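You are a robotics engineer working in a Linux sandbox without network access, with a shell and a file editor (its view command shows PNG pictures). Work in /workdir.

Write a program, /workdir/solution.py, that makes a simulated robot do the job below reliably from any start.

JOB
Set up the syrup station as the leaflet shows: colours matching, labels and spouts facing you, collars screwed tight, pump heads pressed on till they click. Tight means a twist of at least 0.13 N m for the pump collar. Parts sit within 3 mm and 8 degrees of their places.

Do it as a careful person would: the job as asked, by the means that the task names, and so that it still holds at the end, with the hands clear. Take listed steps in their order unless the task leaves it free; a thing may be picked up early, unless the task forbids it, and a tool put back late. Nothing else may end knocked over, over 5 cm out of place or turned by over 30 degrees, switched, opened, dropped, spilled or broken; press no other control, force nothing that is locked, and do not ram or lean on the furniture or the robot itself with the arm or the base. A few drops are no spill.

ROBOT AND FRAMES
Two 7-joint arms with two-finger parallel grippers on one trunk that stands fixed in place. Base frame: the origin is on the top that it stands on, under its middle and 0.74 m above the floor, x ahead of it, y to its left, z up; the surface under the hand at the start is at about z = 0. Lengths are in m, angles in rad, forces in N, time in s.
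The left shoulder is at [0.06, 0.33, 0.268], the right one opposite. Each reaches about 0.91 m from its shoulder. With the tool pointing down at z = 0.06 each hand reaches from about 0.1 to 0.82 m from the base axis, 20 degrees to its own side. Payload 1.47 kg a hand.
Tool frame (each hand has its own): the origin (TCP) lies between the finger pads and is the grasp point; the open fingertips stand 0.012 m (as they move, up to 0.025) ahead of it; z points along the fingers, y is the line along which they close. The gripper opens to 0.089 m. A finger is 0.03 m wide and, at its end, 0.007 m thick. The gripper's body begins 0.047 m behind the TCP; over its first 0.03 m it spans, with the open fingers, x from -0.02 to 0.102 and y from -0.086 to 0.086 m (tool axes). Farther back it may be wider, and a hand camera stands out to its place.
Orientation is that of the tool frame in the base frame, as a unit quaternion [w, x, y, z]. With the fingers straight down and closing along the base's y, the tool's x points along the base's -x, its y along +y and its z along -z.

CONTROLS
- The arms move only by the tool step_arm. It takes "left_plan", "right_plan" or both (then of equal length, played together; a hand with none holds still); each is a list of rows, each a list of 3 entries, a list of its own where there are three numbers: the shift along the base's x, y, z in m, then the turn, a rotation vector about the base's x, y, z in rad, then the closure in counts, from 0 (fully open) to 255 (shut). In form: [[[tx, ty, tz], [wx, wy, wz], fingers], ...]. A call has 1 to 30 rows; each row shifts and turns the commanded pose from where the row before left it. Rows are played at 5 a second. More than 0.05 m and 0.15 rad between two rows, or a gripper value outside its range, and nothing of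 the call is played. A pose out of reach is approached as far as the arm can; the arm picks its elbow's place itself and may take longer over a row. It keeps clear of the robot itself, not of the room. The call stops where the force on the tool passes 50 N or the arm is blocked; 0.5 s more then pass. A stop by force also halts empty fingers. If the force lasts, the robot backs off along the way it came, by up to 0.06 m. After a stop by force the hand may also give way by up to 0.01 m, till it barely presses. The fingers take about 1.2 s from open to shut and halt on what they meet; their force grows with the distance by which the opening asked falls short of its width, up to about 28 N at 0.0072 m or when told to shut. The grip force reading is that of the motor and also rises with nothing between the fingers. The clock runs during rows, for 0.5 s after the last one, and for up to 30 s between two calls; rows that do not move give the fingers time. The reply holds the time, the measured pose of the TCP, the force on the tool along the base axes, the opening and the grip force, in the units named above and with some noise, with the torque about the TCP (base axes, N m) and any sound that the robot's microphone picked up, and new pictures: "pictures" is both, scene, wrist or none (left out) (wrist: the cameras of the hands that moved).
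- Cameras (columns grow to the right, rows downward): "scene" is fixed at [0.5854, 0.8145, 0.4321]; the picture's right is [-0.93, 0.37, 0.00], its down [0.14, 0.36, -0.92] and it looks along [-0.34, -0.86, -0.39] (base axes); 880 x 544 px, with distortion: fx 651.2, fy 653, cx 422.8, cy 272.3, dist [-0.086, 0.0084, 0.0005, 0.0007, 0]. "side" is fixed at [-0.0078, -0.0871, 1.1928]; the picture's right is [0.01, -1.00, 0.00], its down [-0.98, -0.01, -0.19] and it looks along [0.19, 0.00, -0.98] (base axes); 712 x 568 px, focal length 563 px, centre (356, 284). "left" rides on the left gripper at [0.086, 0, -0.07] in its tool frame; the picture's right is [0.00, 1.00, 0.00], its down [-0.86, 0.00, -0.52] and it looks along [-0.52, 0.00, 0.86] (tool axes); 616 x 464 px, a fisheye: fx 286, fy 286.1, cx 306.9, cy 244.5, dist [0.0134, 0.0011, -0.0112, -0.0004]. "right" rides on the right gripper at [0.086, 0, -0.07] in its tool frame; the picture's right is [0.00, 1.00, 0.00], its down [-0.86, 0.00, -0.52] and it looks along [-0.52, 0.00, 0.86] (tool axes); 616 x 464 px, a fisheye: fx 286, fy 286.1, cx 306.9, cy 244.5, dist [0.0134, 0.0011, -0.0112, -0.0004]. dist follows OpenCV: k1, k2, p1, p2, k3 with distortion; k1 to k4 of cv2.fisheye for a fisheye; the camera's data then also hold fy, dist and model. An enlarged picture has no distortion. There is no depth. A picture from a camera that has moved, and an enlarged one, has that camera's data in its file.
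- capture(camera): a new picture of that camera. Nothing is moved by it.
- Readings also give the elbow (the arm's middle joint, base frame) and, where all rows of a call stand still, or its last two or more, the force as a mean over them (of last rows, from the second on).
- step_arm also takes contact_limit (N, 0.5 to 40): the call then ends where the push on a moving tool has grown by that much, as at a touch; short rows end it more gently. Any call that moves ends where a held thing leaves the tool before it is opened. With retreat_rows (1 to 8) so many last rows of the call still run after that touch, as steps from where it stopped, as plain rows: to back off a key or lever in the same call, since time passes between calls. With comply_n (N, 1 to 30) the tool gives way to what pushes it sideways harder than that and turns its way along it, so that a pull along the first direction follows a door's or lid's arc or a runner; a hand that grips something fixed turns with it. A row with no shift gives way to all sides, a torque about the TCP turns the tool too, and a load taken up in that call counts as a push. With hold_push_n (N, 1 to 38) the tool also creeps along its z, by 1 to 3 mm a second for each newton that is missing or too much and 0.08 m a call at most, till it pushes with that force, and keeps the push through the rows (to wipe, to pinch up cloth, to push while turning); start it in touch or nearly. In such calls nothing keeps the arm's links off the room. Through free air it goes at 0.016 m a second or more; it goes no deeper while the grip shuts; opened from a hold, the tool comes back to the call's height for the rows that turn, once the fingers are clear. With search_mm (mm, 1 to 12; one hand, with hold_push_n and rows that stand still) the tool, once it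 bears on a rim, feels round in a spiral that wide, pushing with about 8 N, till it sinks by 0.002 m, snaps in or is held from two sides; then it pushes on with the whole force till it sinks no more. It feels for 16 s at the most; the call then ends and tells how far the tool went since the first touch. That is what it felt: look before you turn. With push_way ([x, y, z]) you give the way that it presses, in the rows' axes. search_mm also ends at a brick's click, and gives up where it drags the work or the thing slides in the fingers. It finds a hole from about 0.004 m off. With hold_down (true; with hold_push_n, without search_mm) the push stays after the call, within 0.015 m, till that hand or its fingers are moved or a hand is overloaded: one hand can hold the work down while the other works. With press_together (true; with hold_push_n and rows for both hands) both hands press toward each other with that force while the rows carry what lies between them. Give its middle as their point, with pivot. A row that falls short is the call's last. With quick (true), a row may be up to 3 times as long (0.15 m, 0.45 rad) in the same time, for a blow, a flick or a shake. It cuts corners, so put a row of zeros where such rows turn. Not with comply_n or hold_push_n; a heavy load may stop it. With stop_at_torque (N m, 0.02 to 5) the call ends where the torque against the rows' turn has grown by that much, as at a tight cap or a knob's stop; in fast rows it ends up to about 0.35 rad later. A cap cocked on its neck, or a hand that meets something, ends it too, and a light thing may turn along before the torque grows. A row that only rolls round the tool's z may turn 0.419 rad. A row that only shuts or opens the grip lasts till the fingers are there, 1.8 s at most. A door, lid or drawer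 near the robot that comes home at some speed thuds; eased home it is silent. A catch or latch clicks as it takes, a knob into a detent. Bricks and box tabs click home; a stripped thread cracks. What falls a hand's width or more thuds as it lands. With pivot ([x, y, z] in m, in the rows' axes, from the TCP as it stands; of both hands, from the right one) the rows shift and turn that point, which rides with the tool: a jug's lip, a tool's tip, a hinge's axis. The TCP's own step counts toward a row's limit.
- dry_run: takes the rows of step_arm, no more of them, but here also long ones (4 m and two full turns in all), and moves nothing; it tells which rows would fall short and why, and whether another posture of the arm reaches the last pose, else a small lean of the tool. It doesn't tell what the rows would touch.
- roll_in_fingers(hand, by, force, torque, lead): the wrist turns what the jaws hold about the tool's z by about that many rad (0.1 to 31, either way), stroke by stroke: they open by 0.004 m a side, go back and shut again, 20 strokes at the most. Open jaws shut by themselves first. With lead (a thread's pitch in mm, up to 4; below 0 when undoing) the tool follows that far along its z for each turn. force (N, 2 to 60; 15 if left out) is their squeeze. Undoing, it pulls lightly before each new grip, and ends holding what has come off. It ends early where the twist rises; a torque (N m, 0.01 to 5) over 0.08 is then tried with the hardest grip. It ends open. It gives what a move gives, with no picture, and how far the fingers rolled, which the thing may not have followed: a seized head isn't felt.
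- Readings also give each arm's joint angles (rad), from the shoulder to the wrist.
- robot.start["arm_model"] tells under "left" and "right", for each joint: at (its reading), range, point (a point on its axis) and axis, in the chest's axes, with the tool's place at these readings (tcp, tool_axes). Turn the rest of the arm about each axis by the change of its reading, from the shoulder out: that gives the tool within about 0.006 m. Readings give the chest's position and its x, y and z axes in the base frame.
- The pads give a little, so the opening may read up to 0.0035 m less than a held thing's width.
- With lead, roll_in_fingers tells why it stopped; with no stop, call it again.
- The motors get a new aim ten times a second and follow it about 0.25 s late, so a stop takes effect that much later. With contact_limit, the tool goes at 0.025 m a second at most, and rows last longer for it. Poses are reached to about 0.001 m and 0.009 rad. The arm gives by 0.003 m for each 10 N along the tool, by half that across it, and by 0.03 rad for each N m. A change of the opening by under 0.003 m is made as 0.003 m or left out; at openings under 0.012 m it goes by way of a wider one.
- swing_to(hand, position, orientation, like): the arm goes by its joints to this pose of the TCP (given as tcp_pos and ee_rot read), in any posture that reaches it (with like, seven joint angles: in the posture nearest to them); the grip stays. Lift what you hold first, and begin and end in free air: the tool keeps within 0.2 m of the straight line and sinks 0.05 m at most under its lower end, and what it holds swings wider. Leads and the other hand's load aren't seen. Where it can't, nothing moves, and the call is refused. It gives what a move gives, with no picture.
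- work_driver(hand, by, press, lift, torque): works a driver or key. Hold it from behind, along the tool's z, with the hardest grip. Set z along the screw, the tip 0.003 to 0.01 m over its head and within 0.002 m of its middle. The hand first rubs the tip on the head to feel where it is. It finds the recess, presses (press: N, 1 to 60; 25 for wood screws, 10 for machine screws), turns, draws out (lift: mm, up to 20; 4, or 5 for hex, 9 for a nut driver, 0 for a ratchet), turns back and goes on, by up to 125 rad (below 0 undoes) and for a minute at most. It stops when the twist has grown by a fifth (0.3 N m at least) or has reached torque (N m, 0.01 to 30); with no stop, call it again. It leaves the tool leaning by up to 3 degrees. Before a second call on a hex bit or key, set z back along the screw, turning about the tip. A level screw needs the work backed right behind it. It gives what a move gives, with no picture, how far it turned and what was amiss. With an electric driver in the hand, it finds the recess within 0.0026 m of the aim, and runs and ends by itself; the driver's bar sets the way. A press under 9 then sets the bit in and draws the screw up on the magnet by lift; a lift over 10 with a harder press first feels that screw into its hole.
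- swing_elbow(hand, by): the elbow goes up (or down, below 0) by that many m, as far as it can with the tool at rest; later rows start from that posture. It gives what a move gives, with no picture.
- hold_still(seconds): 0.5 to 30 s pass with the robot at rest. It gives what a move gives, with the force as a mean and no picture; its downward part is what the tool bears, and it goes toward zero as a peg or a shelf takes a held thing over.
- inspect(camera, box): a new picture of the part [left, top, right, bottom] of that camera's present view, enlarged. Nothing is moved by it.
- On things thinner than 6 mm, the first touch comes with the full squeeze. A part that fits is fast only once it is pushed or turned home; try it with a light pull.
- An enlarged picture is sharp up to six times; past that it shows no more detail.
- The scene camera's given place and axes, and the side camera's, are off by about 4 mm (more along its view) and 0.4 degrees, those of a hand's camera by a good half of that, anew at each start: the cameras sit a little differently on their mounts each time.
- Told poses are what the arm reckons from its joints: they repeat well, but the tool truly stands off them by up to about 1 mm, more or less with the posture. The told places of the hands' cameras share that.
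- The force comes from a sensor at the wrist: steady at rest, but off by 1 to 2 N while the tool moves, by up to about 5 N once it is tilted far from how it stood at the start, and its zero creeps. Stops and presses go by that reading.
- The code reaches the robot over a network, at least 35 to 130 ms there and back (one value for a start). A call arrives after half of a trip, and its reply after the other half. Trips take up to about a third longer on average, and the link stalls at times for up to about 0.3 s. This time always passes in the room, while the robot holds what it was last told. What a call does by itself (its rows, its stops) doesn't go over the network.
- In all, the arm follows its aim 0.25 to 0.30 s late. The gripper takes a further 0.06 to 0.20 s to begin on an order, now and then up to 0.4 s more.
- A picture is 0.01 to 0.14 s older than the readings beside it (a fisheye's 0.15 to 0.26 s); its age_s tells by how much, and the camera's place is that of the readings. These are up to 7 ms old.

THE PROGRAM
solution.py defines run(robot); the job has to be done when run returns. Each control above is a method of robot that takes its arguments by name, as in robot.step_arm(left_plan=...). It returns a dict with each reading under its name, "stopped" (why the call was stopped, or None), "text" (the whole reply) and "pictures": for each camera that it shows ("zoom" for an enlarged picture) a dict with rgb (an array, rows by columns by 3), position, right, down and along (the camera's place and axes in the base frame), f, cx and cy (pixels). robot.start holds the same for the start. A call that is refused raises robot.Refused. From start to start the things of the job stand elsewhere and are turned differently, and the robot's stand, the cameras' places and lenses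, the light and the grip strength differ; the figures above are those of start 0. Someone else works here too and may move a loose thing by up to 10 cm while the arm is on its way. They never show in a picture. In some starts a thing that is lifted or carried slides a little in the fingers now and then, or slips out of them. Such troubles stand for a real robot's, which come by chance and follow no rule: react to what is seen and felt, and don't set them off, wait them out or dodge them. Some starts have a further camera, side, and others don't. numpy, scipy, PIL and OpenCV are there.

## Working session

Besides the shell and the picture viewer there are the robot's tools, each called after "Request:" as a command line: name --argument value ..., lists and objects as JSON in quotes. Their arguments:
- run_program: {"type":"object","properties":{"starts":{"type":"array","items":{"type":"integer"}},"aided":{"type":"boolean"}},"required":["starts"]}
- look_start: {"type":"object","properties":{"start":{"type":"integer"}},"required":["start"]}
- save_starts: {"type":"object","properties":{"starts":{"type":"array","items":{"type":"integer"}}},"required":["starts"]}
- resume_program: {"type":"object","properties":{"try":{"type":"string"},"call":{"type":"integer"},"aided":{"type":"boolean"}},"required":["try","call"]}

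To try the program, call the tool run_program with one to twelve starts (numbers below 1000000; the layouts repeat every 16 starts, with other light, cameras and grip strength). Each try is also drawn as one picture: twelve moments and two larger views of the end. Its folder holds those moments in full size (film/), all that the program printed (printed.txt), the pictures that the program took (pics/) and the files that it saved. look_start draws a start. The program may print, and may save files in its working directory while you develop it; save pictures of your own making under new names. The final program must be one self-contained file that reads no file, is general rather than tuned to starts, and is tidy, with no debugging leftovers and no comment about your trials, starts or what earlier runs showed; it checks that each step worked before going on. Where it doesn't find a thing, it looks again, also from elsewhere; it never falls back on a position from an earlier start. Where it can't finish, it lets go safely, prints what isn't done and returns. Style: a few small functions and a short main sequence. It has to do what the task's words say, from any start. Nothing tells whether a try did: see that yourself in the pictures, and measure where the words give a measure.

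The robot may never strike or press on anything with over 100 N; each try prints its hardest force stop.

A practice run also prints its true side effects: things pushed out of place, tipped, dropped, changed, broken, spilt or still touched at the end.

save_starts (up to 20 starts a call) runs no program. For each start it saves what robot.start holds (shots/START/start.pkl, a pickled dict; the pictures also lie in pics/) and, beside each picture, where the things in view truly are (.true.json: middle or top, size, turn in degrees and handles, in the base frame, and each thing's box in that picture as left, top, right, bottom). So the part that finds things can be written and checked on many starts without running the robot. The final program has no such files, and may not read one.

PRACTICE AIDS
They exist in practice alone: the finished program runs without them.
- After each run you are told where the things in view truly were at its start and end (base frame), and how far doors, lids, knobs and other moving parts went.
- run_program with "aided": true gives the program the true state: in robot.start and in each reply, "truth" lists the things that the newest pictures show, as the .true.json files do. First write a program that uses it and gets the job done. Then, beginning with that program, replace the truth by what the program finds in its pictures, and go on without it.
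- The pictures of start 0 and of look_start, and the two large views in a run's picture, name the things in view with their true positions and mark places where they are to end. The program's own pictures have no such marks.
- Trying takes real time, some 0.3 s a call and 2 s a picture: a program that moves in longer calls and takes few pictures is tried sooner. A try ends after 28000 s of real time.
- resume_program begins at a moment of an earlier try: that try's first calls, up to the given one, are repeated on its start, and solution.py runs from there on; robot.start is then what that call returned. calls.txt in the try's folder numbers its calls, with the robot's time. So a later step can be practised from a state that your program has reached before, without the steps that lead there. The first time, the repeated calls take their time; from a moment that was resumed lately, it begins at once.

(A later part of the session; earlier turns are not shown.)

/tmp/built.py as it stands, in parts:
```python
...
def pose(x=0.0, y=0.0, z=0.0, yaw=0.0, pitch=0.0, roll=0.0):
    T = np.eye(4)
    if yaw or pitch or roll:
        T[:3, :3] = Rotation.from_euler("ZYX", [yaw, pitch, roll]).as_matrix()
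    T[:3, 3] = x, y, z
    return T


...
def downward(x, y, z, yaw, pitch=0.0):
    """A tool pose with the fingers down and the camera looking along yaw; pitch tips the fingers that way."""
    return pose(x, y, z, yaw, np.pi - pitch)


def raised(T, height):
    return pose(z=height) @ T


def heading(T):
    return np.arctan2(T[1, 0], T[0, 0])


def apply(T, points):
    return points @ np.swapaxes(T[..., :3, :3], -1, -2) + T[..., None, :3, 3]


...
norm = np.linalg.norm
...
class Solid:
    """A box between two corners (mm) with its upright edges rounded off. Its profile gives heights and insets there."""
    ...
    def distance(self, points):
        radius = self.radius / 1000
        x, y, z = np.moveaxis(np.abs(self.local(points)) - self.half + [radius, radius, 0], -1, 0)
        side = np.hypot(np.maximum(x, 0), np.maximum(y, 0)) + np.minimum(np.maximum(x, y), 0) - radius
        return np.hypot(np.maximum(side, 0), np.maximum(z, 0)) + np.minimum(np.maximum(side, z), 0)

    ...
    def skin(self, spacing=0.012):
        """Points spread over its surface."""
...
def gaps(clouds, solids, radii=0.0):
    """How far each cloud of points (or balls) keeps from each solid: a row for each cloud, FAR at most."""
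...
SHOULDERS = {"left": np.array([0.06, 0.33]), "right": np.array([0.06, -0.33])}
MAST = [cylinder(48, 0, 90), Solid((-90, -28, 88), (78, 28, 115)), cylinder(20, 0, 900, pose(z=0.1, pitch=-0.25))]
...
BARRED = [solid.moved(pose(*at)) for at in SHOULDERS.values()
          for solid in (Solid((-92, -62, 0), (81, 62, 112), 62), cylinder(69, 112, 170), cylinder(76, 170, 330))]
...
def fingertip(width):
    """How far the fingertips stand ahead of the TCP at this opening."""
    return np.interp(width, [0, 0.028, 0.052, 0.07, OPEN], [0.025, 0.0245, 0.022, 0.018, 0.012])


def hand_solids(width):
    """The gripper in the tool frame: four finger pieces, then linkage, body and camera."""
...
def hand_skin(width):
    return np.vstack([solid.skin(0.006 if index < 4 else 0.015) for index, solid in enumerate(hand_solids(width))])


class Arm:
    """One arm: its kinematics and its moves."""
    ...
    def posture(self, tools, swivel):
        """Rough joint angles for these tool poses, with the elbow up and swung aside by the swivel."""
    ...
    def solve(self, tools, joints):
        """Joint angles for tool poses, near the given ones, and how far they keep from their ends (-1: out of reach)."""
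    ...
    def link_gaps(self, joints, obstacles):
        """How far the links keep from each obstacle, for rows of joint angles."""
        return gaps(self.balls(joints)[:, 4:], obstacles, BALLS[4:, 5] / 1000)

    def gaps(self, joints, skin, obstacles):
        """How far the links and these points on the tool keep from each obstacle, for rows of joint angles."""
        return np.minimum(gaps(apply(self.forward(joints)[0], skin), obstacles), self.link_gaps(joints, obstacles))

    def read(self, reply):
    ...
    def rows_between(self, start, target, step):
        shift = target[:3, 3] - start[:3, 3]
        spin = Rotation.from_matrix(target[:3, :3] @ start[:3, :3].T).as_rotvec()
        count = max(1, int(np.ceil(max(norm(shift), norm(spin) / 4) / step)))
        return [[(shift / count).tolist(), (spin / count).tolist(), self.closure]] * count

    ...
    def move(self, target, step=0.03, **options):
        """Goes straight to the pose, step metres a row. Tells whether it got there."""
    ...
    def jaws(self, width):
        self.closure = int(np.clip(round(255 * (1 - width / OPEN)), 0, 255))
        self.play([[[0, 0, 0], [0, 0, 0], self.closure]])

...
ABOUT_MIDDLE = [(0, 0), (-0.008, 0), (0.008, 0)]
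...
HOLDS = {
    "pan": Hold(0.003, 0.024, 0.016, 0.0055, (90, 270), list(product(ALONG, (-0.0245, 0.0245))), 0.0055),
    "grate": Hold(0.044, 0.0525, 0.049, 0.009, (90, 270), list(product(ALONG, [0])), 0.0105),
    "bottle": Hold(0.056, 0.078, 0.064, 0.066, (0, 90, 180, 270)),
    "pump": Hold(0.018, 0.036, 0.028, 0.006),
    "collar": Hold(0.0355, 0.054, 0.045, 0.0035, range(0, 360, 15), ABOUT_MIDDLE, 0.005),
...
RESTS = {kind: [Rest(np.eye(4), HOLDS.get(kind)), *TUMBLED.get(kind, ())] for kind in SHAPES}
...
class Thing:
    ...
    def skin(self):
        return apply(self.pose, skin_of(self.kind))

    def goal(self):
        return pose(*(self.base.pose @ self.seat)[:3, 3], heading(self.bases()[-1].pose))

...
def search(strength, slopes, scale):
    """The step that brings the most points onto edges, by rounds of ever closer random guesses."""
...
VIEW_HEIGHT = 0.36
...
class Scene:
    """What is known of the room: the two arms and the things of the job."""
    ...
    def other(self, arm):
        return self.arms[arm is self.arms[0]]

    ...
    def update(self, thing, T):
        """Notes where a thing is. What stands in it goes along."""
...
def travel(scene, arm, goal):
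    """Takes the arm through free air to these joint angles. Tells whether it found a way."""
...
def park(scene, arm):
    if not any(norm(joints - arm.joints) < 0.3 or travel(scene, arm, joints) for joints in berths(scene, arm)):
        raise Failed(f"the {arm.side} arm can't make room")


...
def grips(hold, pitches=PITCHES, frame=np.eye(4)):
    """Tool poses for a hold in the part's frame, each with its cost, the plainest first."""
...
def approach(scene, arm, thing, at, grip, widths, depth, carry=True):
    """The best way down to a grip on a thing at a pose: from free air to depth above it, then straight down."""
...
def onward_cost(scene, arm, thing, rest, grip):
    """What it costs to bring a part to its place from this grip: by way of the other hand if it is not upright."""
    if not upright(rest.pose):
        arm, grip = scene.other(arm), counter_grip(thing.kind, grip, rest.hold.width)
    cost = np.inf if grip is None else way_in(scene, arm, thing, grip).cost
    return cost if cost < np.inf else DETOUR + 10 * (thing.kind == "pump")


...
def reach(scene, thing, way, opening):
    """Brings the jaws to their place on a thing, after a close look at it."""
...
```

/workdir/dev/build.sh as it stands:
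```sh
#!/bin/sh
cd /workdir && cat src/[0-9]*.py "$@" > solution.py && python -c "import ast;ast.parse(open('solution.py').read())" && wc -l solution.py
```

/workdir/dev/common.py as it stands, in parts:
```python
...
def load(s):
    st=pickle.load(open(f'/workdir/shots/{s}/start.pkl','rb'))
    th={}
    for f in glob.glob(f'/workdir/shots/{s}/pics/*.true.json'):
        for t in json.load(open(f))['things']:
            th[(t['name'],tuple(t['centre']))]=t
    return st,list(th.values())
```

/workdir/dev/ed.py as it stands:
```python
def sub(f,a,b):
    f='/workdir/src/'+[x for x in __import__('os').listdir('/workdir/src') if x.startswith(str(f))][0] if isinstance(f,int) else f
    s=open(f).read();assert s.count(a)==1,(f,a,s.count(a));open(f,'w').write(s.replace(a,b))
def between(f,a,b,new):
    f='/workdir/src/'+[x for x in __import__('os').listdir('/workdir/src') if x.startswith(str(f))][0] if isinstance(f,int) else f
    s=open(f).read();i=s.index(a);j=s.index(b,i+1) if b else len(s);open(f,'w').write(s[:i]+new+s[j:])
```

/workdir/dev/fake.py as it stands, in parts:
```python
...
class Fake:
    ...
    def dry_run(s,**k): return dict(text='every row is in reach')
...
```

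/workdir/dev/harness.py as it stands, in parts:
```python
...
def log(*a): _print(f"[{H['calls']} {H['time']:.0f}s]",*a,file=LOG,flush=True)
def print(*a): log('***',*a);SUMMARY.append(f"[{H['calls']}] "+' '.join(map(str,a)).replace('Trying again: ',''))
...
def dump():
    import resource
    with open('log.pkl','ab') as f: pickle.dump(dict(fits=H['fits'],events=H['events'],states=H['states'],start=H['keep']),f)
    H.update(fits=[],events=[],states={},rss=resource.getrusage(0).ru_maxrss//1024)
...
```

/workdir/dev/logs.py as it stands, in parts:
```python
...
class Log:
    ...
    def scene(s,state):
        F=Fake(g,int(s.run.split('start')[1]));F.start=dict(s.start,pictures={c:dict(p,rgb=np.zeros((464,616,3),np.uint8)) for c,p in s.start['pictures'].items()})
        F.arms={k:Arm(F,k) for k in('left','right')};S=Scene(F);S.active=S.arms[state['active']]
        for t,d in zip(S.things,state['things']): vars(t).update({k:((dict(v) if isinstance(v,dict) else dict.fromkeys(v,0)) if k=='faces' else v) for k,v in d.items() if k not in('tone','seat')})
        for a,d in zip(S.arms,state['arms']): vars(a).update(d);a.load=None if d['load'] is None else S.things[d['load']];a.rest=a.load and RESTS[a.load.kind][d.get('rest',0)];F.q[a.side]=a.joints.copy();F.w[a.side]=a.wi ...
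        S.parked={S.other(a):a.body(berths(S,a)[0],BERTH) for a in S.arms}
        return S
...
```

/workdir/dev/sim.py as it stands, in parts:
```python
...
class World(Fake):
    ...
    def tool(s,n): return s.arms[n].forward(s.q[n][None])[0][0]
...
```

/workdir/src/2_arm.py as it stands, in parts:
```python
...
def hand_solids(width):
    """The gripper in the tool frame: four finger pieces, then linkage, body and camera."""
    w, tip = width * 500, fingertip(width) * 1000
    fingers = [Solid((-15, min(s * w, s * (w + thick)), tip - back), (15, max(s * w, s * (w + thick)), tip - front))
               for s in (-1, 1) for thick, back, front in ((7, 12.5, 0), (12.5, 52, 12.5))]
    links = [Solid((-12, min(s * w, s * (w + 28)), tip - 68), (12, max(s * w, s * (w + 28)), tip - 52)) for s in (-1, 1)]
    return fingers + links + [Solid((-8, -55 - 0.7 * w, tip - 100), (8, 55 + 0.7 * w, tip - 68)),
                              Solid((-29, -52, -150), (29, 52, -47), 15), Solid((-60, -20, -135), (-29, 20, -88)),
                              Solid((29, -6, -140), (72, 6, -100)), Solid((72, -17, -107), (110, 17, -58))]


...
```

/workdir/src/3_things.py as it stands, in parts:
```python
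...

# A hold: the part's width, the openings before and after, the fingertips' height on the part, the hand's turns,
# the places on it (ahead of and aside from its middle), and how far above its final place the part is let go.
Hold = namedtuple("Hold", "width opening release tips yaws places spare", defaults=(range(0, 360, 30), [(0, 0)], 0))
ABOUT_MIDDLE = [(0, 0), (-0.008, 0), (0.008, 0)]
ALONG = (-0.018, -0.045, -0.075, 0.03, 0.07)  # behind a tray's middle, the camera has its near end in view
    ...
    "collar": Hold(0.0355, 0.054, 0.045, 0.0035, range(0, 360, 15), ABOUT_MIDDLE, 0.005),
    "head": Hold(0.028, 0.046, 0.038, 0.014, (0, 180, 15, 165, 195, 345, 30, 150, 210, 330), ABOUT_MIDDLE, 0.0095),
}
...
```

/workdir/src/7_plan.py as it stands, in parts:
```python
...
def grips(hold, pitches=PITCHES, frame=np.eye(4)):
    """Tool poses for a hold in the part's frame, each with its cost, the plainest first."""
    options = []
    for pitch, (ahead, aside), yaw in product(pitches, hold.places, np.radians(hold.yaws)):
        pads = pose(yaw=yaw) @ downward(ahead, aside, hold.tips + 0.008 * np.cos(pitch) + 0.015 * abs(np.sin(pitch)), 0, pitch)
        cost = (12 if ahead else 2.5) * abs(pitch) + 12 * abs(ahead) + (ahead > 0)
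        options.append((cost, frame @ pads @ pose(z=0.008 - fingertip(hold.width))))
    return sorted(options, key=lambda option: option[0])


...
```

```bash
. /workdir/dev/env; cd /workdir; dev/lg 040_start109 825 1000 230 | grep -E "go_over|\*\*\*|dry_run|step_arm|grip|reach locate" | grep -v "touch heard: None \[array(\[ *-\?0" | head -30; echo; dev/lg 040_start111 105 150 200 | grep -v "scan locate" | head -14; grep -h "passed its limit" runs/040_start107/log.txt | cut -c1-150
```

```text
[833 1421s] dry_run stopped: None [] right hand would fall short: row 7 (row 7: the arm would meet the robot's body; short by 0.004 m and 0.0 rad; another posture of the arm reaches the last pose)
[833 1421s] *** Trying again: the right hand can't get down to the green head
[833 1421s] go_over green head l c5.6 pitch40 sw0.0 sh5 at [109.9 231.7 42.4]
[842 1439s] dry_run stopped: None [] left hand would fall short: row 8, 9 (row 8: the arm would meet the robot's body; short by 0.012 m and 0.0 rad; no clear posture reaches the last pose from here; it does with the tool turned by
[842 1439s] *** Trying again: the left hand can't get down to the green head
[842 1439s] go_over green head r c6.3 pitch32 sw0.0 sh5 at [108.4 233.1 42.7]
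[855 1470s] step_arm stopped: None [([-0.3, 0.5, -0.4])] time: 1469.8
[855 1470s] *** Trying again: the right hand was stopped on its way down
[857 1473s] go_over green head l c7.1 pitch40 sw0.0 sh5 at [109.9 231.7 42.4]
[867 1496s] dry_run stopped: None [] left hand would fall short: row 8, 9 (row 8: the arm would meet the robot's body; short by 0.014 m and 0.0 rad; no clear posture reaches the last pose from here; it does with the tool turned by
[867 1496s] *** Trying again: the left hand can't get down to the green head
[867 1496s] go_over green head r c4.0 pitch20 sw1.0 sh0 at [135.9 221.5 35.3]
[883 1533s] reach locate r green head ok 1.00 at [102.7 239.3 0. ] moved [0.6 0.4 0. ] err [-1.2 0.4 0. ] 0.1deg 
[893 1549s] go_over green head r c11.0 pitch32 sw-0.5 sh5 at [ 48.4 228.6 42.7]
[901 1579s] step_arm stopped: None [([-0.4, 0.4, -0.2])] time: 1579.0
[901 1579s] *** Trying again: the right hand was stopped on its way down
[903 1582s] go_over green head l c11.3 pitch32 sw0.0 sh5 at [ 48.4 228.6 42.7]
[918 1615s] step_arm stopped: None [([ 0.5, -0.8, -1. ])] time: 1615.4
[918 1615s] *** Trying again: the left hand was stopped on its way down
[920 1618s] go_over green head l c4.6 pitch40 sw0.0 sh5 at [ 77.4 236.2 37. ]
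[930 1644s] reach locate l green head ok 0.57 at [ 40.1 242.6 0. ] moved [-0.7 -0.8 0. ] err [-3.2 -0.8 11. ] -1.8deg tilt 12 !!
[940 1658s] go_over green head r c3.3 pitch20 sw0.5 sh5 at [ 50.2 219.8 38.2]
[958 1715s] reach locate r green head ok 0.90 at [ 29.7 239.1 14. ] moved [ 1.2 -0.5 -0. ] err [ 11.7 -21.6 25. ] -89.9deg tilt 90 !!
[968 1731s] go_over green head l c3.2 pitch40 sw0.5 sh0 at [-76.7 256. 31.7]
[988 1782s] reach locate l green head ok 0.86 at [-28.2 241.6 14. ] moved [ 1.5 -0.4 0. ] err [ 13.1 -21.4 25. ] -89.3deg tilt 90 !!
[992 1788s] grip -> width 7.2

[113 183s] reach locate l pan ok 0.80 at [198.8 483.1 0. ] moved [0.2 0.5 0. ] err [0.8 1.1 0. ] -0.0deg 
[116 187s] in row 4 (left hand): touch [([-0.2, -0.1, 2.1])] 
[116 187s] *** Trying again: the left hand was stopped on its way down
[118 190s] ==== advance pan 7 cpu 51 rss 209
[118 190s] go_over pan l c5.3 pitch0 sw0.0 sh0 at [223.3 513.1 30.4]
[124 201s] review locate l grate ok 0.59 at [272.6 447. 0. ] moved [ -7.6 -31.2 0. ] err [-1.4 28. 0. ] 0.0deg !!
[128 211s] reach locate l pan ok 0.97 at [197.9 482.3 0. ] moved [-0.8 -0.7 0. ] err [-0.1 0.3 0. ] -0.0deg 
[131 215s] in row 4 (left hand): touch [([-0.3, -2.3, 4.7])] 
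[131 215s] *** Trying again: the left hand was stopped on its way down
[133 218s] ==== advance pan 7 cpu 56 rss 209
[133 218s] go_over pan l c6.0 pitch0 sw0.0 sh0 at [173.4 527.3 30.4]
[139 228s] review locate l grate ok 0.87 at [274.8 419.4 0. ] moved [ 2.2 -27.6 0. ] err [-0.2 -0.6 0. ] -0.1deg 
[144 238s] reach locate l pan ok 0.78 at [198.5 482.4 0. ] moved [0.6 0.1 0. ] err [0.5 0.4 0. ] -0.4deg 
[148 244s] grip -> width 2.7
[719 1320s] PUSH 26 None [array([ 246.5, -159.8,  211. ])] ["left joints allow a turn about the tool's z of: [3.142, -2.967]", 'heard: snap', 'stops s
[719 1320s] step_arm stopped: stopped in row 7 (left hand): the force on the tool passed its limit at 50 N (the readings are from after the stop) hear
```

View /workdir/runs/040_start109/film.png

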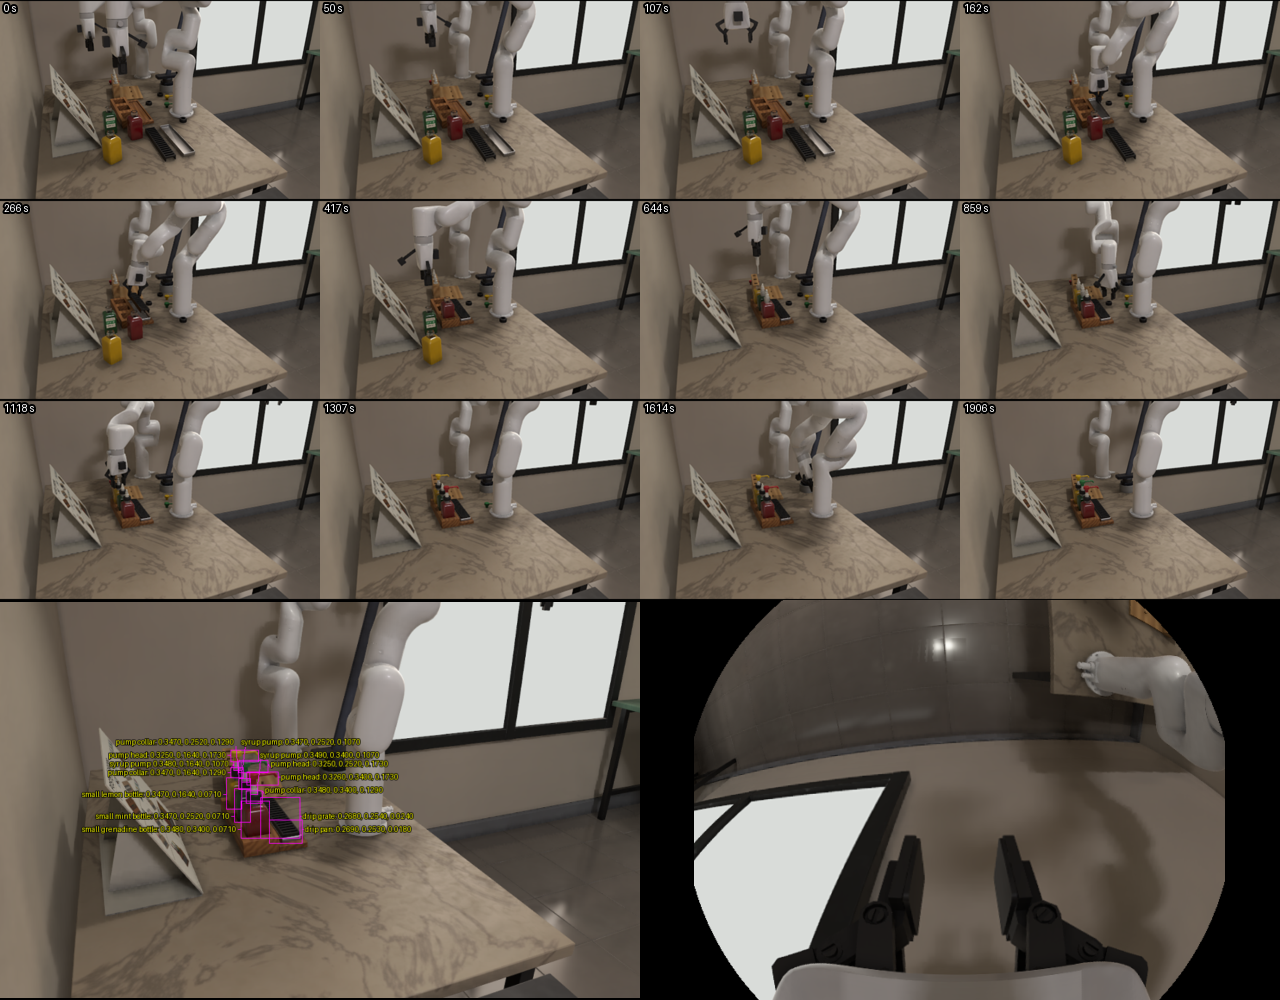

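```bash
. /workdir/dev/env; cd /workdir; dev/build.sh >/dev/null; dev/lg 040_start109 690 834 200 | grep -E "green head" | head -8; python - <<'EOF'
import re,glob,numpy as np
for kind in ('head','collar'):
    E=[]
    for f in glob.glob('/workdir/runs/0[34]*/log.txt'):
        for m in re.finditer(r'reach locate \w (?:\w+ )?%s ok \S+ at \[(.*?)\] moved \[.*?\] err \[(.*?)\](.*)'%kind,open(f).read()):
            if 'tilt' not in m[3]: E.append(np.hypot(*np.array(m[2].split(),float)[:2]))
    print(kind,len(E),np.percentile(E,[50,90,97,99,100]).round(1))
EOF
cat > /tmp/t.py <<'EOF'
import sys;sys.path.insert(0,'/workdir/dev')
from logs import *
L=Log('040_start109')
call=max(c for c in L.states if c<833)
S=L.scene(L.states[call]);h=S.steps[5][1];print(call,h.pose[:3,3]*1e3,np.degrees(heading(h.pose)))
for opening in (.046,.038,.035):
    hold=HOLDS['head']._replace(opening=opening);out=[]
    for (cost,grip),arm in product(grips(hold),S.arms):
        w=approach(S,arm,h,h.pose,grip,(hold.width,opening),.035)
        if w.cost<np.inf:
            T=h.pose@grip;G=gaps(apply(T,hand_skin(opening))[None],BARRED)[0]
            out.append((round(cost+w.cost,1),arm.side[0],round(np.degrees(np.arccos(-T[2,2]))),round(np.degrees(heading(grip))),round(G.min()*1e3,1),int(G.argmin())))
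    print(opening,[' '.join(map(str,o)) for o in sorted(out)[:12]])
EOF
python /tmp/t.py
```

```text
[718 1228s] ==== advance green head 12 cpu 97 rss 209
[718 1228s] go_over green head r c3.3 pitch32 sw0.0 sh5 at [108.4 233.1 42.7]
[728 1250s] *** Trying again: the right hand can't get down to the green head
[797 1345s] ==== advance green head 12 cpu 104 rss 209
[797 1345s] go_over green head r c3.3 pitch32 sw0.0 sh5 at [108.4 233.1 42.7]
[813 1381s] ==== advance green head 12 cpu 106 rss 209
[813 1381s] go_over green head l c4.1 pitch40 sw0.0 sh5 at [109.9 231.7 42.4]
[823 1403s] *** Trying again: the left hand can't get down to the green head
head 98 [1.6 2.5 2.9 3.1 3.2]
collar 207 [1.5 2.4 2.7 2.9 3.8]
823 [102.1 239.    0. ] -12.918938105279054
0.046 ['3.0 r 32 -30 4.3 0', '3.2 r 23 -30 4.1 0', '3.2 r 40 -30 4.9 0', '3.9 l 40 -30 4.9 0', '4.0 l 32 -30 4.3 0', '5.7 r 23 -30 11.8 0', '6.5 r 23 -15 5.7 0', '7.4 r 32 -30 12.0 0', '8.3 l 32 -30 12.0 0', '8.3 r 32 -15 5.8 0', '9.2 r 40 -30 12.5 0', '9.3 l 32 -15 5.8 0']
0.038 ['2.8 r 32 -30 5.3 0', '3.1 r 23 -30 5.2 0', '3.1 r 40 -30 5.7 0', '3.8 l 32 -30 5.3 0', '3.8 l 40 -30 5.7 0', '4.8 r 40 -15 2.2 0', '5.5 l 40 -15 2.2 0', '5.7 r 23 -30 12.7 0', '6.3 r 23 -15 7.8 0', '7.3 r 23 0 2.0 0', '7.3 r 32 -30 12.8 0', '8.1 r 32 -15 7.9 0']
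0.035 ['2.7 r 32 -30 5.7 0', '3.0 r 23 -30 5.7 0', '3.0 r 40 -30 6.1 0', '3.2 r 32 -15 2.8 0', '3.7 l 40 -30 6.1 0', '3.8 l 32 -30 5.7 0', '4.3 l 32 -15 2.8 0', '4.7 r 40 -15 3.1 0', '5.4 l 40 -15 3.1 0', '5.6 r 23 -30 13.1 0', '6.2 r 23 -15 8.7 0', '7.3 r 23 0 2.0 0']
```

```bash
. /workdir/dev/env; cd /workdir; ls dev/ /tmp/*.py | tr '\n' ' '; ls runs/033*; grep -l dry_run dev/*.py /tmp/*.py; tail -5 runs/033*/printed.txt | cut -c1-200
```

```text
/tmp/a.py /tmp/b.py /tmp/built.py /tmp/c.py /tmp/c2.py /tmp/c3.py /tmp/c4.py /tmp/c5.py /tmp/c6.py /tmp/e.py /tmp/exp.py /tmp/l2.py /tmp/lab.py /tmp/lie.py /tmp/m.py /tmp/p.py /tmp/probe.py /tmp/prof.py /tmp/resume.py /tmp/stop.py /tmp/t.py /tmp/t1.py /tmp/t2.py /tmp/t3.py /tmp/t4.py /tmp/t5.py /tmp/t6.py /tmp/t7.py  dev/: bench.py build.sh common.py data.py drop.py ed.py env fake.py fitrack.py harness.py layouts.pkl lg lib0.py lib1.py logs.py m0.png m1.png m2.png m3.png misdrop.py mk_layouts.py model14.py plan.py resume.py shares.py sim.py t.png t_aside.py t_big.py t_big2.py t_fit.py t_label.py t_leaf.py t_load.py t_plan.py t_poise.py t_probe.py t_repick.py t_scan.py t_shape.py t_sheet.py t_spots.py t_survey.py t_swing.py t_tilt.py t_trays.py t_tumble.py viz.py calls.txt
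film
film.png
pics
printed.txt
probe.pkl
solution.py
dev/fake.py
dev/harness.py
dev/t_probe.py
/tmp/built.py
/tmp/probe.py
```

```bash
. /workdir/dev/env; cd /workdir; cat /tmp/probe.py; cat dev/t_probe.py | head -40; tail -40 runs/033*/solution.py | diff - /tmp/probe.py | head -5
```

```text
import re
def run(robot):
    np.set_printoptions(precision=3,suppress=True,linewidth=200)
    S=Scene(robot);L,R=S.arms
    for a in S.arms: a.move(raised(a.tool,max(.45-a.tool[2,3],0)))
    S.rack.pose=pose(.397,.168,0,-np.pi/4);S.rack.found=True
    travel(S,L,np.array([0.068,-0.123,0,1.797,0,1.467,1.639]));travel(S,R,np.array([0.524,0.2,0,0.75,0,2.2,-1.9]))
    out=open('probe.txt','w')
    for name,p0,p1,obs in(('upper',(0.02,-.07,.44),(.085,-.3,.44),S.partner(L)),('upper2',(0.12,-.07,.44),(.1,-.3,.44),S.partner(L)),('lobe',(0.1,-.05,.26),(.04,-.27,.26),S.partner(L)),('column',(.24,-.17,.06),(.06,-.33,.06),COLUMNS),('pole',(.19,.03,.3),(-.07,0,.3),MAST)):
        d=np.subtract(p1,p0);az=np.arctan2(d[1],d[0]);d/=norm(d)
        for rel in(np.pi,np.pi*.75,np.pi/2,0):
            A=downward(*p0,az+rel);Js,sl=L.solve(A[None],L.posture(A[None],0))
            Hs=raised(A,max(.36-p0[2],0));J,sl=L.solve(Hs[None],L.posture(Hs[None],0))
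            if sl[0]<.1 or not travel(S,L,J[0]): print(name,rel,'no',file=out);continue
            rows=L.rows_between(L.aim,A,1);k=len(rows);rows+=[[(d*.007).tolist(),[0,0,0],0]]*29
            t=robot.dry_run(left_plan=rows)['text'];m=re.search(r'row (\d+)',t)
            if not m: print(name,rel,t[:80],file=out);continue
            n=int(m[1])-k;T=pose(*d*.007*(n-.5))@A;G=np.array([gaps(apply(T,s.skin(.005))[None],obs)[0] for s in hand_solids(OPEN)])
            q=L.solve(T[None],J)[0]
            print(name,'look %.0f'%np.degrees(rel),'row',n,'gap %.0f'%(G.min()*1e3),'hand part,obstacle',np.unravel_index(G.argmin(),G.shape),'links %.0f'%(L.link_gaps(q,S.partner(L)+MAST).min()*1e3),T[:3,3],re.search(r'\(row \d+: ([^;]*)',t)[1],file=out,flush=True)


import pickle
def run(robot):
    S=Scene(robot);S.update(S.rack,pose(.312,-.05));S.update(S.leaflet,pose(.586,-.1));L,R=S.arms;out=[]
    for a in S.arms: a.move(raised(a.tool,max(VIEW_HEIGHT-a.tool[2,3],0)))
    park(S,L);print('left',L.joints.round(2),L.tool[:3,3].round(2),robot.hold_still(seconds=.5)['time'])
    T=downward(.3,0,.33,np.radians(235));q,_=R.solve(T[None],R.posture(T[None],0));print(travel(S,R,q[0]),R.joints.round(2));R.jaws(.054)
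    for name,c,dirs in(('mast',(0,0),(-60,0,45,80)),('other',(.06,.33),(-95,-60,-20,10)),('own',(.06,-.33),(80,30,-30))):
        for d in np.radians(dirs):
            for z in(.03,.2):
                for rel in np.radians((0,45,90,180,270)):
                    u=np.array([np.cos(d),np.sin(d)]);r0=.27 if name!='other' or d>-1.2 else .2
                    if name=='mast' and abs(d)>1: r0=.2
                    A=downward(*(c+r0*u),z,d+rel);az=np.arctan2(*(A[1::-1,3]-SHOULDERS['right'][::-1]))
                    roll=(d+rel-az)%(2*np.pi)+az-np.radians(235)
                    rows=[[(A[:3,3]-R.aim[:3,3]).tolist(),[0,0,float(roll)],R.closure]]+[[[*(-.01*u),0],[0,0,0],R.closure]]*int((r0-.04)/.01)
                    try: t=robot.dry_run(right_plan=rows)['text']
                    except robot.Refused as e: t='REF '+str(e)
                    out.append((name,c,d,z,rel,r0,t))
    pickle.dump(dict(out=out,left=L.joints,start=robot.start),open('probe.pkl','wb'))
1,4d0
<         print(f"Stopped: {trouble}")
<     finish(scene)
<     left = [str(part) for parts in scene.steps for part in parts if not part.done]
<     print("Not done: " + ", ".join(left) if left else "The syrup station is set up.")
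```

```bash
. /workdir/dev/env; cd /workdir; cat > /tmp/probe.py <<'EOF'


import pickle
def run(robot):
    S=Scene(robot);S.update(S.rack,pose(.312,.25));S.update(S.leaflet,pose(.61,.305));out=[];c=SHOULDERS['left'];R=np.random.default_rng(1)
    for a in S.arms: a.move(raised(a.tool,max(VIEW_HEIGHT-a.tool[2,3],0)))
    for arm,dirs,N in((S.arms[1],(-120,-20),70),(S.arms[0],(-100,100),70)):
        park(S,S.other(arm));arm.jaws(.038);n=0
        while n<N:
            d=np.radians(R.uniform(*dirs));u=np.array([np.cos(d),np.sin(d)]);p=R.choice([0,.25,.4,.55,.7]);rel=R.uniform(-1.4,1.4);flip=R.random()<.4
            z=.008*np.cos(p)+max(.014,.003+.015*np.sin(p))
            A=downward(*(c+.16*u),z,d+np.pi+rel+np.pi*flip,-p if flip else p)@pose(z=.008-fingertip(.028))
            H=pose(*.04*u,.27)@A
            J,sl=arm.solve(np.array([H]),arm.posture(H[None],0))
            if sl[0]<.15 or arm.solve(A[None],J)[1][0]<.1 or gaps(apply(np.array([A,H]),hand_skin(.038)),BARRED+MAST).min()<.01: continue
            try:
                if not travel(S,arm,J[0]): continue
            except Failed: continue
            n+=1;rows=arm.rows_between(arm.aim,A,1)+[[[*(-.003*u),0],[0,0,0],arm.closure]]*28
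            t=robot.dry_run(**{arm.side+'_plan':rows})['text'];out.append(dict(side=arm.side,A=A,u=u,d=d,p=p,rel=rel,flip=flip,J=J[0],text=t,k=len(rows)-28))
    pickle.dump(dict(out=out,start={k:v for k,v in robot.start.items() if k!='pictures'}),open('probe.pkl','wb'))
EOF
dev/build.sh /tmp/probe.py
```

```text
1789 solution.py
```

Request:
run_program --starts '[109]' --aided true

```text
start 109: the program ran to its end; ended at 498 s after 356 calls; force stops 0; side effects: none; picture: runs/041_start109/film.png
truly, at the start (base frame, m): drip pan middle [0.201, 0.566, 0.008], turned -88.0 degrees; drip grate middle [0.278, 0.57, 0.01], turned -90.0 degrees; small grenadine bottle middle [0.353, 0.476, 0.061], turned -86.0 degrees; syrup pump middle [0.335, 0.031, 0.076], turned -98.0 degrees; small mint bottle middle [0.446, 0.394, 0.061], turned 180.0 degrees; syrup pump middle [0.325, -0.044, 0.076], turned -98.0 degrees; small lemon bottle middle [0.479, 0.605, 0.061], turned 24.0 degrees; syrup pump middle [0.314, -0.118, 0.076], turned -98.0 degrees; pump collar middle [0.093, 0.418, 0.009], turned -151.0 degrees; pump head middle [0.292, -0.245, 0.014], turned -91.0 degrees; pump collar middle [0.183, 0.167, 0.009], turned 18.0 degrees; pump head middle [0.082, 0.244, 0.014], turned -103.0 degrees; pump collar middle [0.076, 0.069, 0.009], turned -23.0 degrees; pump head middle [0.039, 0.139, 0.014], turned -89.0 degrees; pump stand middle [0.26, -0.034, 0.05], turned -98.0 degrees; leaflet middle [0.61, 0.305, 0.133], turned -88.0 degrees
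truly, at the end (base frame, m): drip pan middle [0.201, 0.566, 0.008], turned -88.0 degrees; drip grate middle [0.278, 0.57, 0.01], turned -90.0 degrees; small grenadine bottle middle [0.353, 0.476, 0.061], turned -86.0 degrees; syrup pump middle [0.335, 0.031, 0.076], turned -98.0 degrees; small mint bottle middle [0.446, 0.394, 0.061], turned 180.0 degrees; syrup pump middle [0.325, -0.044, 0.076], turned -98.0 degrees; small lemon bottle middle [0.479, 0.605, 0.061], turned 24.0 degrees; syrup pump middle [0.314, -0.118, 0.076], turned -98.0 degrees; pump collar middle [0.093, 0.418, 0.009], turned -151.0 degrees; pump head middle [0.292, -0.245, 0.014], turned -91.0 degrees; pump collar middle [0.183, 0.167, 0.009], turned 18.0 degrees; pump head middle [0.082, 0.244, 0.014], turned -103.0 degrees; pump collar middle [0.076, 0.069, 0.009], turned -23.0 degrees; pump head middle [0.039, 0.139, 0.014], turned -89.0 degrees
```

```bash
. /workdir/dev/env; cd /workdir; dev/build.sh >/dev/null; cat > dev/t_bar.py <<'EOF'
import sys,re;sys.path.insert(0,'/workdir/dev')
from logs import *
D=pickle.load(open('/workdir/runs/041_start109/probe.pkl','rb'))
F=Fake(g,109);F.start=dict(D['start'],pictures=F.start['pictures']);arms={k:Arm(F,k) for k in('left','right')}
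cases=[]
for o in D['out']:
    m=re.search(r'short: row (\d+)',o['text'])
    if not m: print('none',o['text'][:60]);continue
    n=int(m[1])-o['k'];why=re.search(r'\(row \d+: ([^;]*)',o['text'])[1]
    if n<1 or 'body' not in why: print('skip',o['side'],n,why[:40]);continue
    T=pose(*-.003*o['u']*(n-.5))@o['A'];a=arms[o['side']];q=a.solve(T[None],o['J'][None])[0]
    cases.append((o,T,a,q))
if __name__=='__main__':
    rows=[]
    for o,T,a,q in cases:
        G=np.array([gaps(apply(T,s.skin(.004))[None],BARRED[:3])[0] for s in hand_solids(.038)]);lk=a.link_gaps(q,BARRED[:3])[0]
        rows.append((min(G.min(),lk.min())*1e3,o['side'][0],round(np.degrees(o['d'])),round(np.degrees(o['p'])),round(np.degrees(o['rel'])),int(o['flip']),*map(int,np.unravel_index(G.argmin(),G.shape)),round(lk.min()*1e3)))
    rows.sort(reverse=True);print(len(rows),np.percentile([r[0] for r in rows],[0,10,25,50,75,90,100]))
    for r in rows[:22]+rows[-8:]: print('%.1f'%r[0],*r[1:],end=' | ')
    print()
    for part in range(11):
        v=[r[0] for r in rows if r[6]==part]
        if v: print(part,len(v),np.percentile(v,[0,50,100]))
EOF
python dev/t_bar.py
```

```text
skip right 16 the arm would meet the other arm
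skip right 16 the arm would meet the other arm
skip right 0 the arm would meet the robot's body
skip left 19 joint 4, 7 at its end (1 is at the shoul
none every row is in reach
135 [-27.6 -16.9  -8.8  -5.1  -2.2   0.2   4.6]
4.6 r -99 23 -78 1 6 0 42 | 4.2 r -79 32 -76 0 6 0 45 | 3.4 r -78 14 -63 0 6 0 22 | 3.0 r -77 14 -61 0 6 0 20 | 2.4 r -92 23 77 0 6 0 36 | 2.1 r -102 23 -79 1 6 0 35 | 1.6 l 94 40 -79 0 6 0 39 | 1.5 r -79 0 62 1 7 2 4 | 1.3 r -62 23 75 0 6 0 43 | 1.3 r -74 14 54 0 6 0 23 | 1.0 l 72 32 -74 0 6 0 16 | 0.5 r -112 0 -46 1 6 0 0 | 0.5 l 35 32 -70 0 6 0 21 | 0.3 l 35 32 -79 0 6 0 17 | 0.0 l -89 40 54 0 0 0 32 | -0.2 r -52 23 -13 0 2 0 34 | -0.4 l 56 40 69 0 0 0 23 | -0.6 l 51 40 -68 1 6 0 45 | -0.7 r -58 32 -74 0 6 0 37 | -0.8 r -66 14 73 0 6 0 30 | -0.9 l 77 40 68 0 6 0 23 | -0.9 r -56 0 -73 1 6 1 6 | -21.1 l -88 32 -40 1 10 1 27 | -21.6 r -92 40 34 1 10 1 45 | -22.0 r -94 40 32 1 10 1 45 | -22.2 r -56 40 -19 1 10 1 45 | -22.9 l -92 23 49 0 7 0 -23 | -24.9 r -72 32 18 1 10 1 45 | -27.1 l 73 23 58 0 6 0 -27 | -27.6 r -76 32 21 1 10 1 45 | 
0 33 [-9.3 -5.2  0. ]
1 4 [-2.8 -2.1 -1.6]
2 23 [-11.5  -4.7  -0.2]
3 8 [-8.2 -3.7 -2.1]
6 25 [-27.1   0.3   4.6]
7 10 [-22.9  -4.4   1.5]
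8 8 [-19.  -11.4  -3.9]
10 24 [-27.6 -15.7  -6.4]
```

```bash
. /workdir/dev/env; cd /workdir; cat > /tmp/t.py <<'EOF'
import sys;sys.path.insert(0,'/workdir/dev')
from t_bar import *
rows=[]
for o,T,a,q in cases:
    sk=[s.skin(.003) for s in hand_solids(.038)];G=np.array([BARRED[0].distance(apply(T,k)).min() for k in sk[:7]]);i=G.argmin()
    others=min(gaps(apply(T,np.vstack(sk[7:]))[None],BARRED[:3]).min(),a.link_gaps(q,BARRED[:3]).min())
    if others<G[i]+.003: continue
    P=apply(T,sk[i]);j=BARRED[0].distance(P).argmin();core=np.array([np.clip(P[j,0],.03,.079),.33]);v=np.r_[core-P[j,:2],0];v/=norm(v)
    rows.append((i==6,G[i]*1e3,np.abs(T[:3,:3].T@v)[:2].round(1),(T[:3,:3].T@v)[2].round(1),round(P[j,2]*1e3),round(np.degrees(np.arctan2(*(P[j,1::-1]-[.33,.06]))))))
for link in (True,False):
    print('linkage' if link else 'fingers')
    for r in sorted([r for r in rows if r[0]==link],key=lambda r:-r[1])[::1 if link else 2]: print('%.1f'%r[1],r[2],r[3],'z',r[4],'az',r[5],end=' | ')
    print()
EOF
python /tmp/t.py | tail -4
```

```text
linkage
4.6 [0.2 1. ] 0.1 z 81 az -122 | 4.2 [0.4 0.9] 0.2 z 77 az -114 | 3.4 [0.6 0.8] 0.2 z 83 az -110 | 2.4 [0.4 0.9] 0.2 z 81 az -65 | 2.1 [0.2 1. ] 0.1 z 81 az -124 | 1.6 [0.5 0.8] 0.4 z 72 az 55 | 1.3 [0.5 0.9] 0.2 z 81 az -37 | 1.0 [0.5 0.8] 0.3 z 77 az 38 | 1.0 [0.7 0.7] -0.0 z 109 az -67 | 0.5 [0.7 0.6] 0.4 z 77 az 0 | 0.3 [0.5 0.8] 0.3 z 77 az 7 | -0.7 [0.6 0.7] 0.4 z 77 az -101 | -0.8 [0.4 0.9] 0.1 z 83 az -45 | -0.9 [0.6 0.7] 0.5 z 72 az 127 | -1.3 [0.7 0.7] -0.0 z 109 az -26 | -1.4 [0.6 0.6] 0.5 z 72 az 143 | -1.8 [0.6 0.7] 0.3 z 81 az -93 | 
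fingers
0.0 [0.4 0.8] 0.4 z 24 az -87 | -1.9 [0.4 0.9] 0.3 z 33 az -36 | -2.1 [0.8 0.5] 0.3 z 21 az -112 | -2.2 [0.4 0.9] 0.3 z 33 az 11 | -2.2 [0.5 0.8] 0.3 z 33 az 12 | -2.8 [0.8 0.3] 0.5 z 23 az 64 | -2.9 [0.4 0.9] 0.3 z 24 az 16 | -3.2 [0.4 0.9] 0.3 z 24 az -52 | -3.3 [0.4 0.8] 0.3 z 24 az -41 | -3.6 [0.5 0.8] 0.4 z 24 az -48 | -4.2 [0.9 0. ] 0.4 z 21 az 0 | -4.3 [0.6 0.5] 0.5 z 24 az 60 | -4.4 [0.8 0.2] 0.5 z 23 az 22 | -4.6 [0.4 0.8] 0.4 z 24 az -25 | -4.8 [0.6 0.6] 0.5 z 24 az 44 | -5.1 [0.5 0.8] 0.3 z 33 az 5 | -5.2 [0.7 0.2] 0.6 z 24 az 45 | -5.3 [0.6 0.6] 0.5 z 24 az 9 | -5.6 [0.4 0.8] 0.4 z 34 az 16 | -5.6 [0.8 0.3] 0.5 z 23 az 14 | -5.7 [0.7 0.6] 0.4 z 23 az 36 | -6.5 [0.7 0.5] 0.4 z 23 az 98 | -6.5 [0.8 0.2] 0.5 z 23 az -19 | -6.6 [0.8 0. ] 0.6 z 24 az -39 | -7.2 [0.7 0.3] 0.6 z 24 az -29 | -7.5 [0.8 0.3] 0.5 z 23 az 106 | 
```

```bash
. /workdir/dev/env; cd /workdir; cat > /tmp/e.py <<'EOF'
import sys;sys.path.insert(0,'/workdir/dev')
from ed import *
sub(2,'Solid((-8, -55 - 0.7 * w, tip - 100), (8, 55 + 0.7 * w, tip - 68))','Solid((-8, -58 - 0.7 * w, tip - 100), (8, 58 + 0.7 * w, tip - 68))')
sub(3,'''# A hold: the part's width, the openings before and after, the fingertips' height on the part, the hand's turns,
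# the places on it (ahead of and aside from its middle), and how far above its final place the part is let go.
Hold = namedtuple("Hold", "width opening release tips yaws places spare", defaults=(range(0, 360, 30), [(0, 0)], 0))''',
'''# A hold: the part's width, the openings before and after, the fingertips' height on the part, the hand's turns,
# the places on it (ahead of and aside from its middle), how far above its final place the part is let go,
# and how much lower a leaning fingertip's corner may reach.
Hold = namedtuple("Hold", "width opening release tips yaws places spare sink", defaults=(range(0, 360, 30), [(0, 0)], 0, 0))''')
sub(3,'Hold(0.028, 0.046, 0.038, 0.014, (0, 180, 15, 165, 195, 345, 30, 150, 210, 330), ABOUT_MIDDLE, 0.0095)','Hold(0.028, 0.041, 0.038, 0.014, (0, 180, 15, 165, 195, 345, 30, 150, 210, 330), ABOUT_MIDDLE, 0.0095, 0.007)')
sub(7,'''        pads = pose(yaw=yaw) @ downward(ahead, aside, hold.tips + 0.008 * np.cos(pitch) + 0.015 * abs(np.sin(pitch)), 0, pitch)
        cost = (12 if ahead else 2.5) * abs(pitch) + 12 * abs(ahead) + (ahead > 0)
''','''        height = hold.tips + 0.008 * np.cos(pitch) + max(0.015 * abs(np.sin(pitch)) - hold.sink, 0)
        pads = pose(yaw=yaw) @ downward(ahead, aside, height, 0, pitch)
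        cost = ((5 if hold.sink else 12) if ahead else 2.5) * abs(pitch) + 12 * abs(ahead) + (ahead > 0)
''')
EOF
python /tmp/e.py; dev/build.sh; cat > /tmp/t.py <<'EOF'
import sys;sys.path.insert(0,'/workdir/dev')
from logs import *
L=Log('040_start109')
S=L.scene(L.states[823]);h=S.steps[5][1]
hold=HOLDS['head'];out=[];opening=hold.opening
for (cost,grip),arm in product(grips(hold),S.arms):
    w=approach(S,arm,h,h.pose,grip,(hold.width,opening),.035)
    if w.cost<np.inf:
        T=h.pose@grip;G=[gaps(apply(T,s.skin(.004))[None],BARRED).min() for s in hand_solids(opening)]
        out.append((round(cost+w.cost,1),arm.side[0],round(np.degrees(np.arccos(-T[2,2]))),round(np.degrees(heading(grip))),round(min(G)*1e3,1),'part',int(np.argmin(G)),'link %.0f'%(G[6]*1e3),'on %.1f'%onward_cost(S,arm,h,RESTS['head'][0],grip)))
print(*[' '.join(map(str,o)) for o in sorted(out)[:12]],sep='\n')
for run,call in (('039_start24',154),('039_start11',133),('040_start104',None),('040_start107',None)):
    L=Log(run);call=call or [c for c in sorted(L.states) if L.states[c]['things'][7]['placed']][0]
    S=L.scene(L.states[call]);pan=S.steps[0][0];S.rack.found=True
    print(run,' '.join('/'.join('%.1f'%min(9.9,approach(S,a,pan,pan.goal(),grip,(0,0),.03,carry=False).cost) for a in S.arms).replace('9.9','-') for c,grip in grips(Hold(0,0,0,.02),[0])))
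EOF
python /tmp/t.py
```

```text
1770 solution.py
2.9 r 23 -30 12.3 part 0 link 41 on 0.1
2.9 r 32 -30 4.9 part 0 link 42 on 0.1
3.1 r 23 -30 4.8 part 0 link 33 on 0.1
3.2 r 40 -30 5.4 part 0 link 45 on 0.1
3.5 r 32 -30 12.5 part 0 link 45 on 0.1
3.6 r 23 -15 7.0 part 0 link 26 on 0.8
3.8 l 40 -30 5.4 part 0 link 45 on 0.0
3.9 l 32 -30 4.9 part 0 link 42 on 0.0
4.4 l 32 -30 12.5 part 0 link 45 on 0.0
4.5 r 23 0 1.9 part 7 link 6 on 6.0
4.6 r 40 -30 12.9 part 0 link 45 on 0.1
5.0 r 32 -15 7.1 part 0 link 34 on 1.2
039_start24 -/- -/- -/- -/2.2 -/- -/- -/- -/- -/- -/- -/- -/-
039_start11 -/- -/- -/- -/- -/- 1.9/- 1.8/- -/- -/- 2.3/- -/- 2.0/-
040_start104 -/- -/- -/- -/2.3 -/- -/- -/- -/- -/- -/- -/- -/-
040_start107 -/- -/- -/- -/- -/- 1.9/- -/- -/- -/- 2.3/- -/- 2.0/-
```

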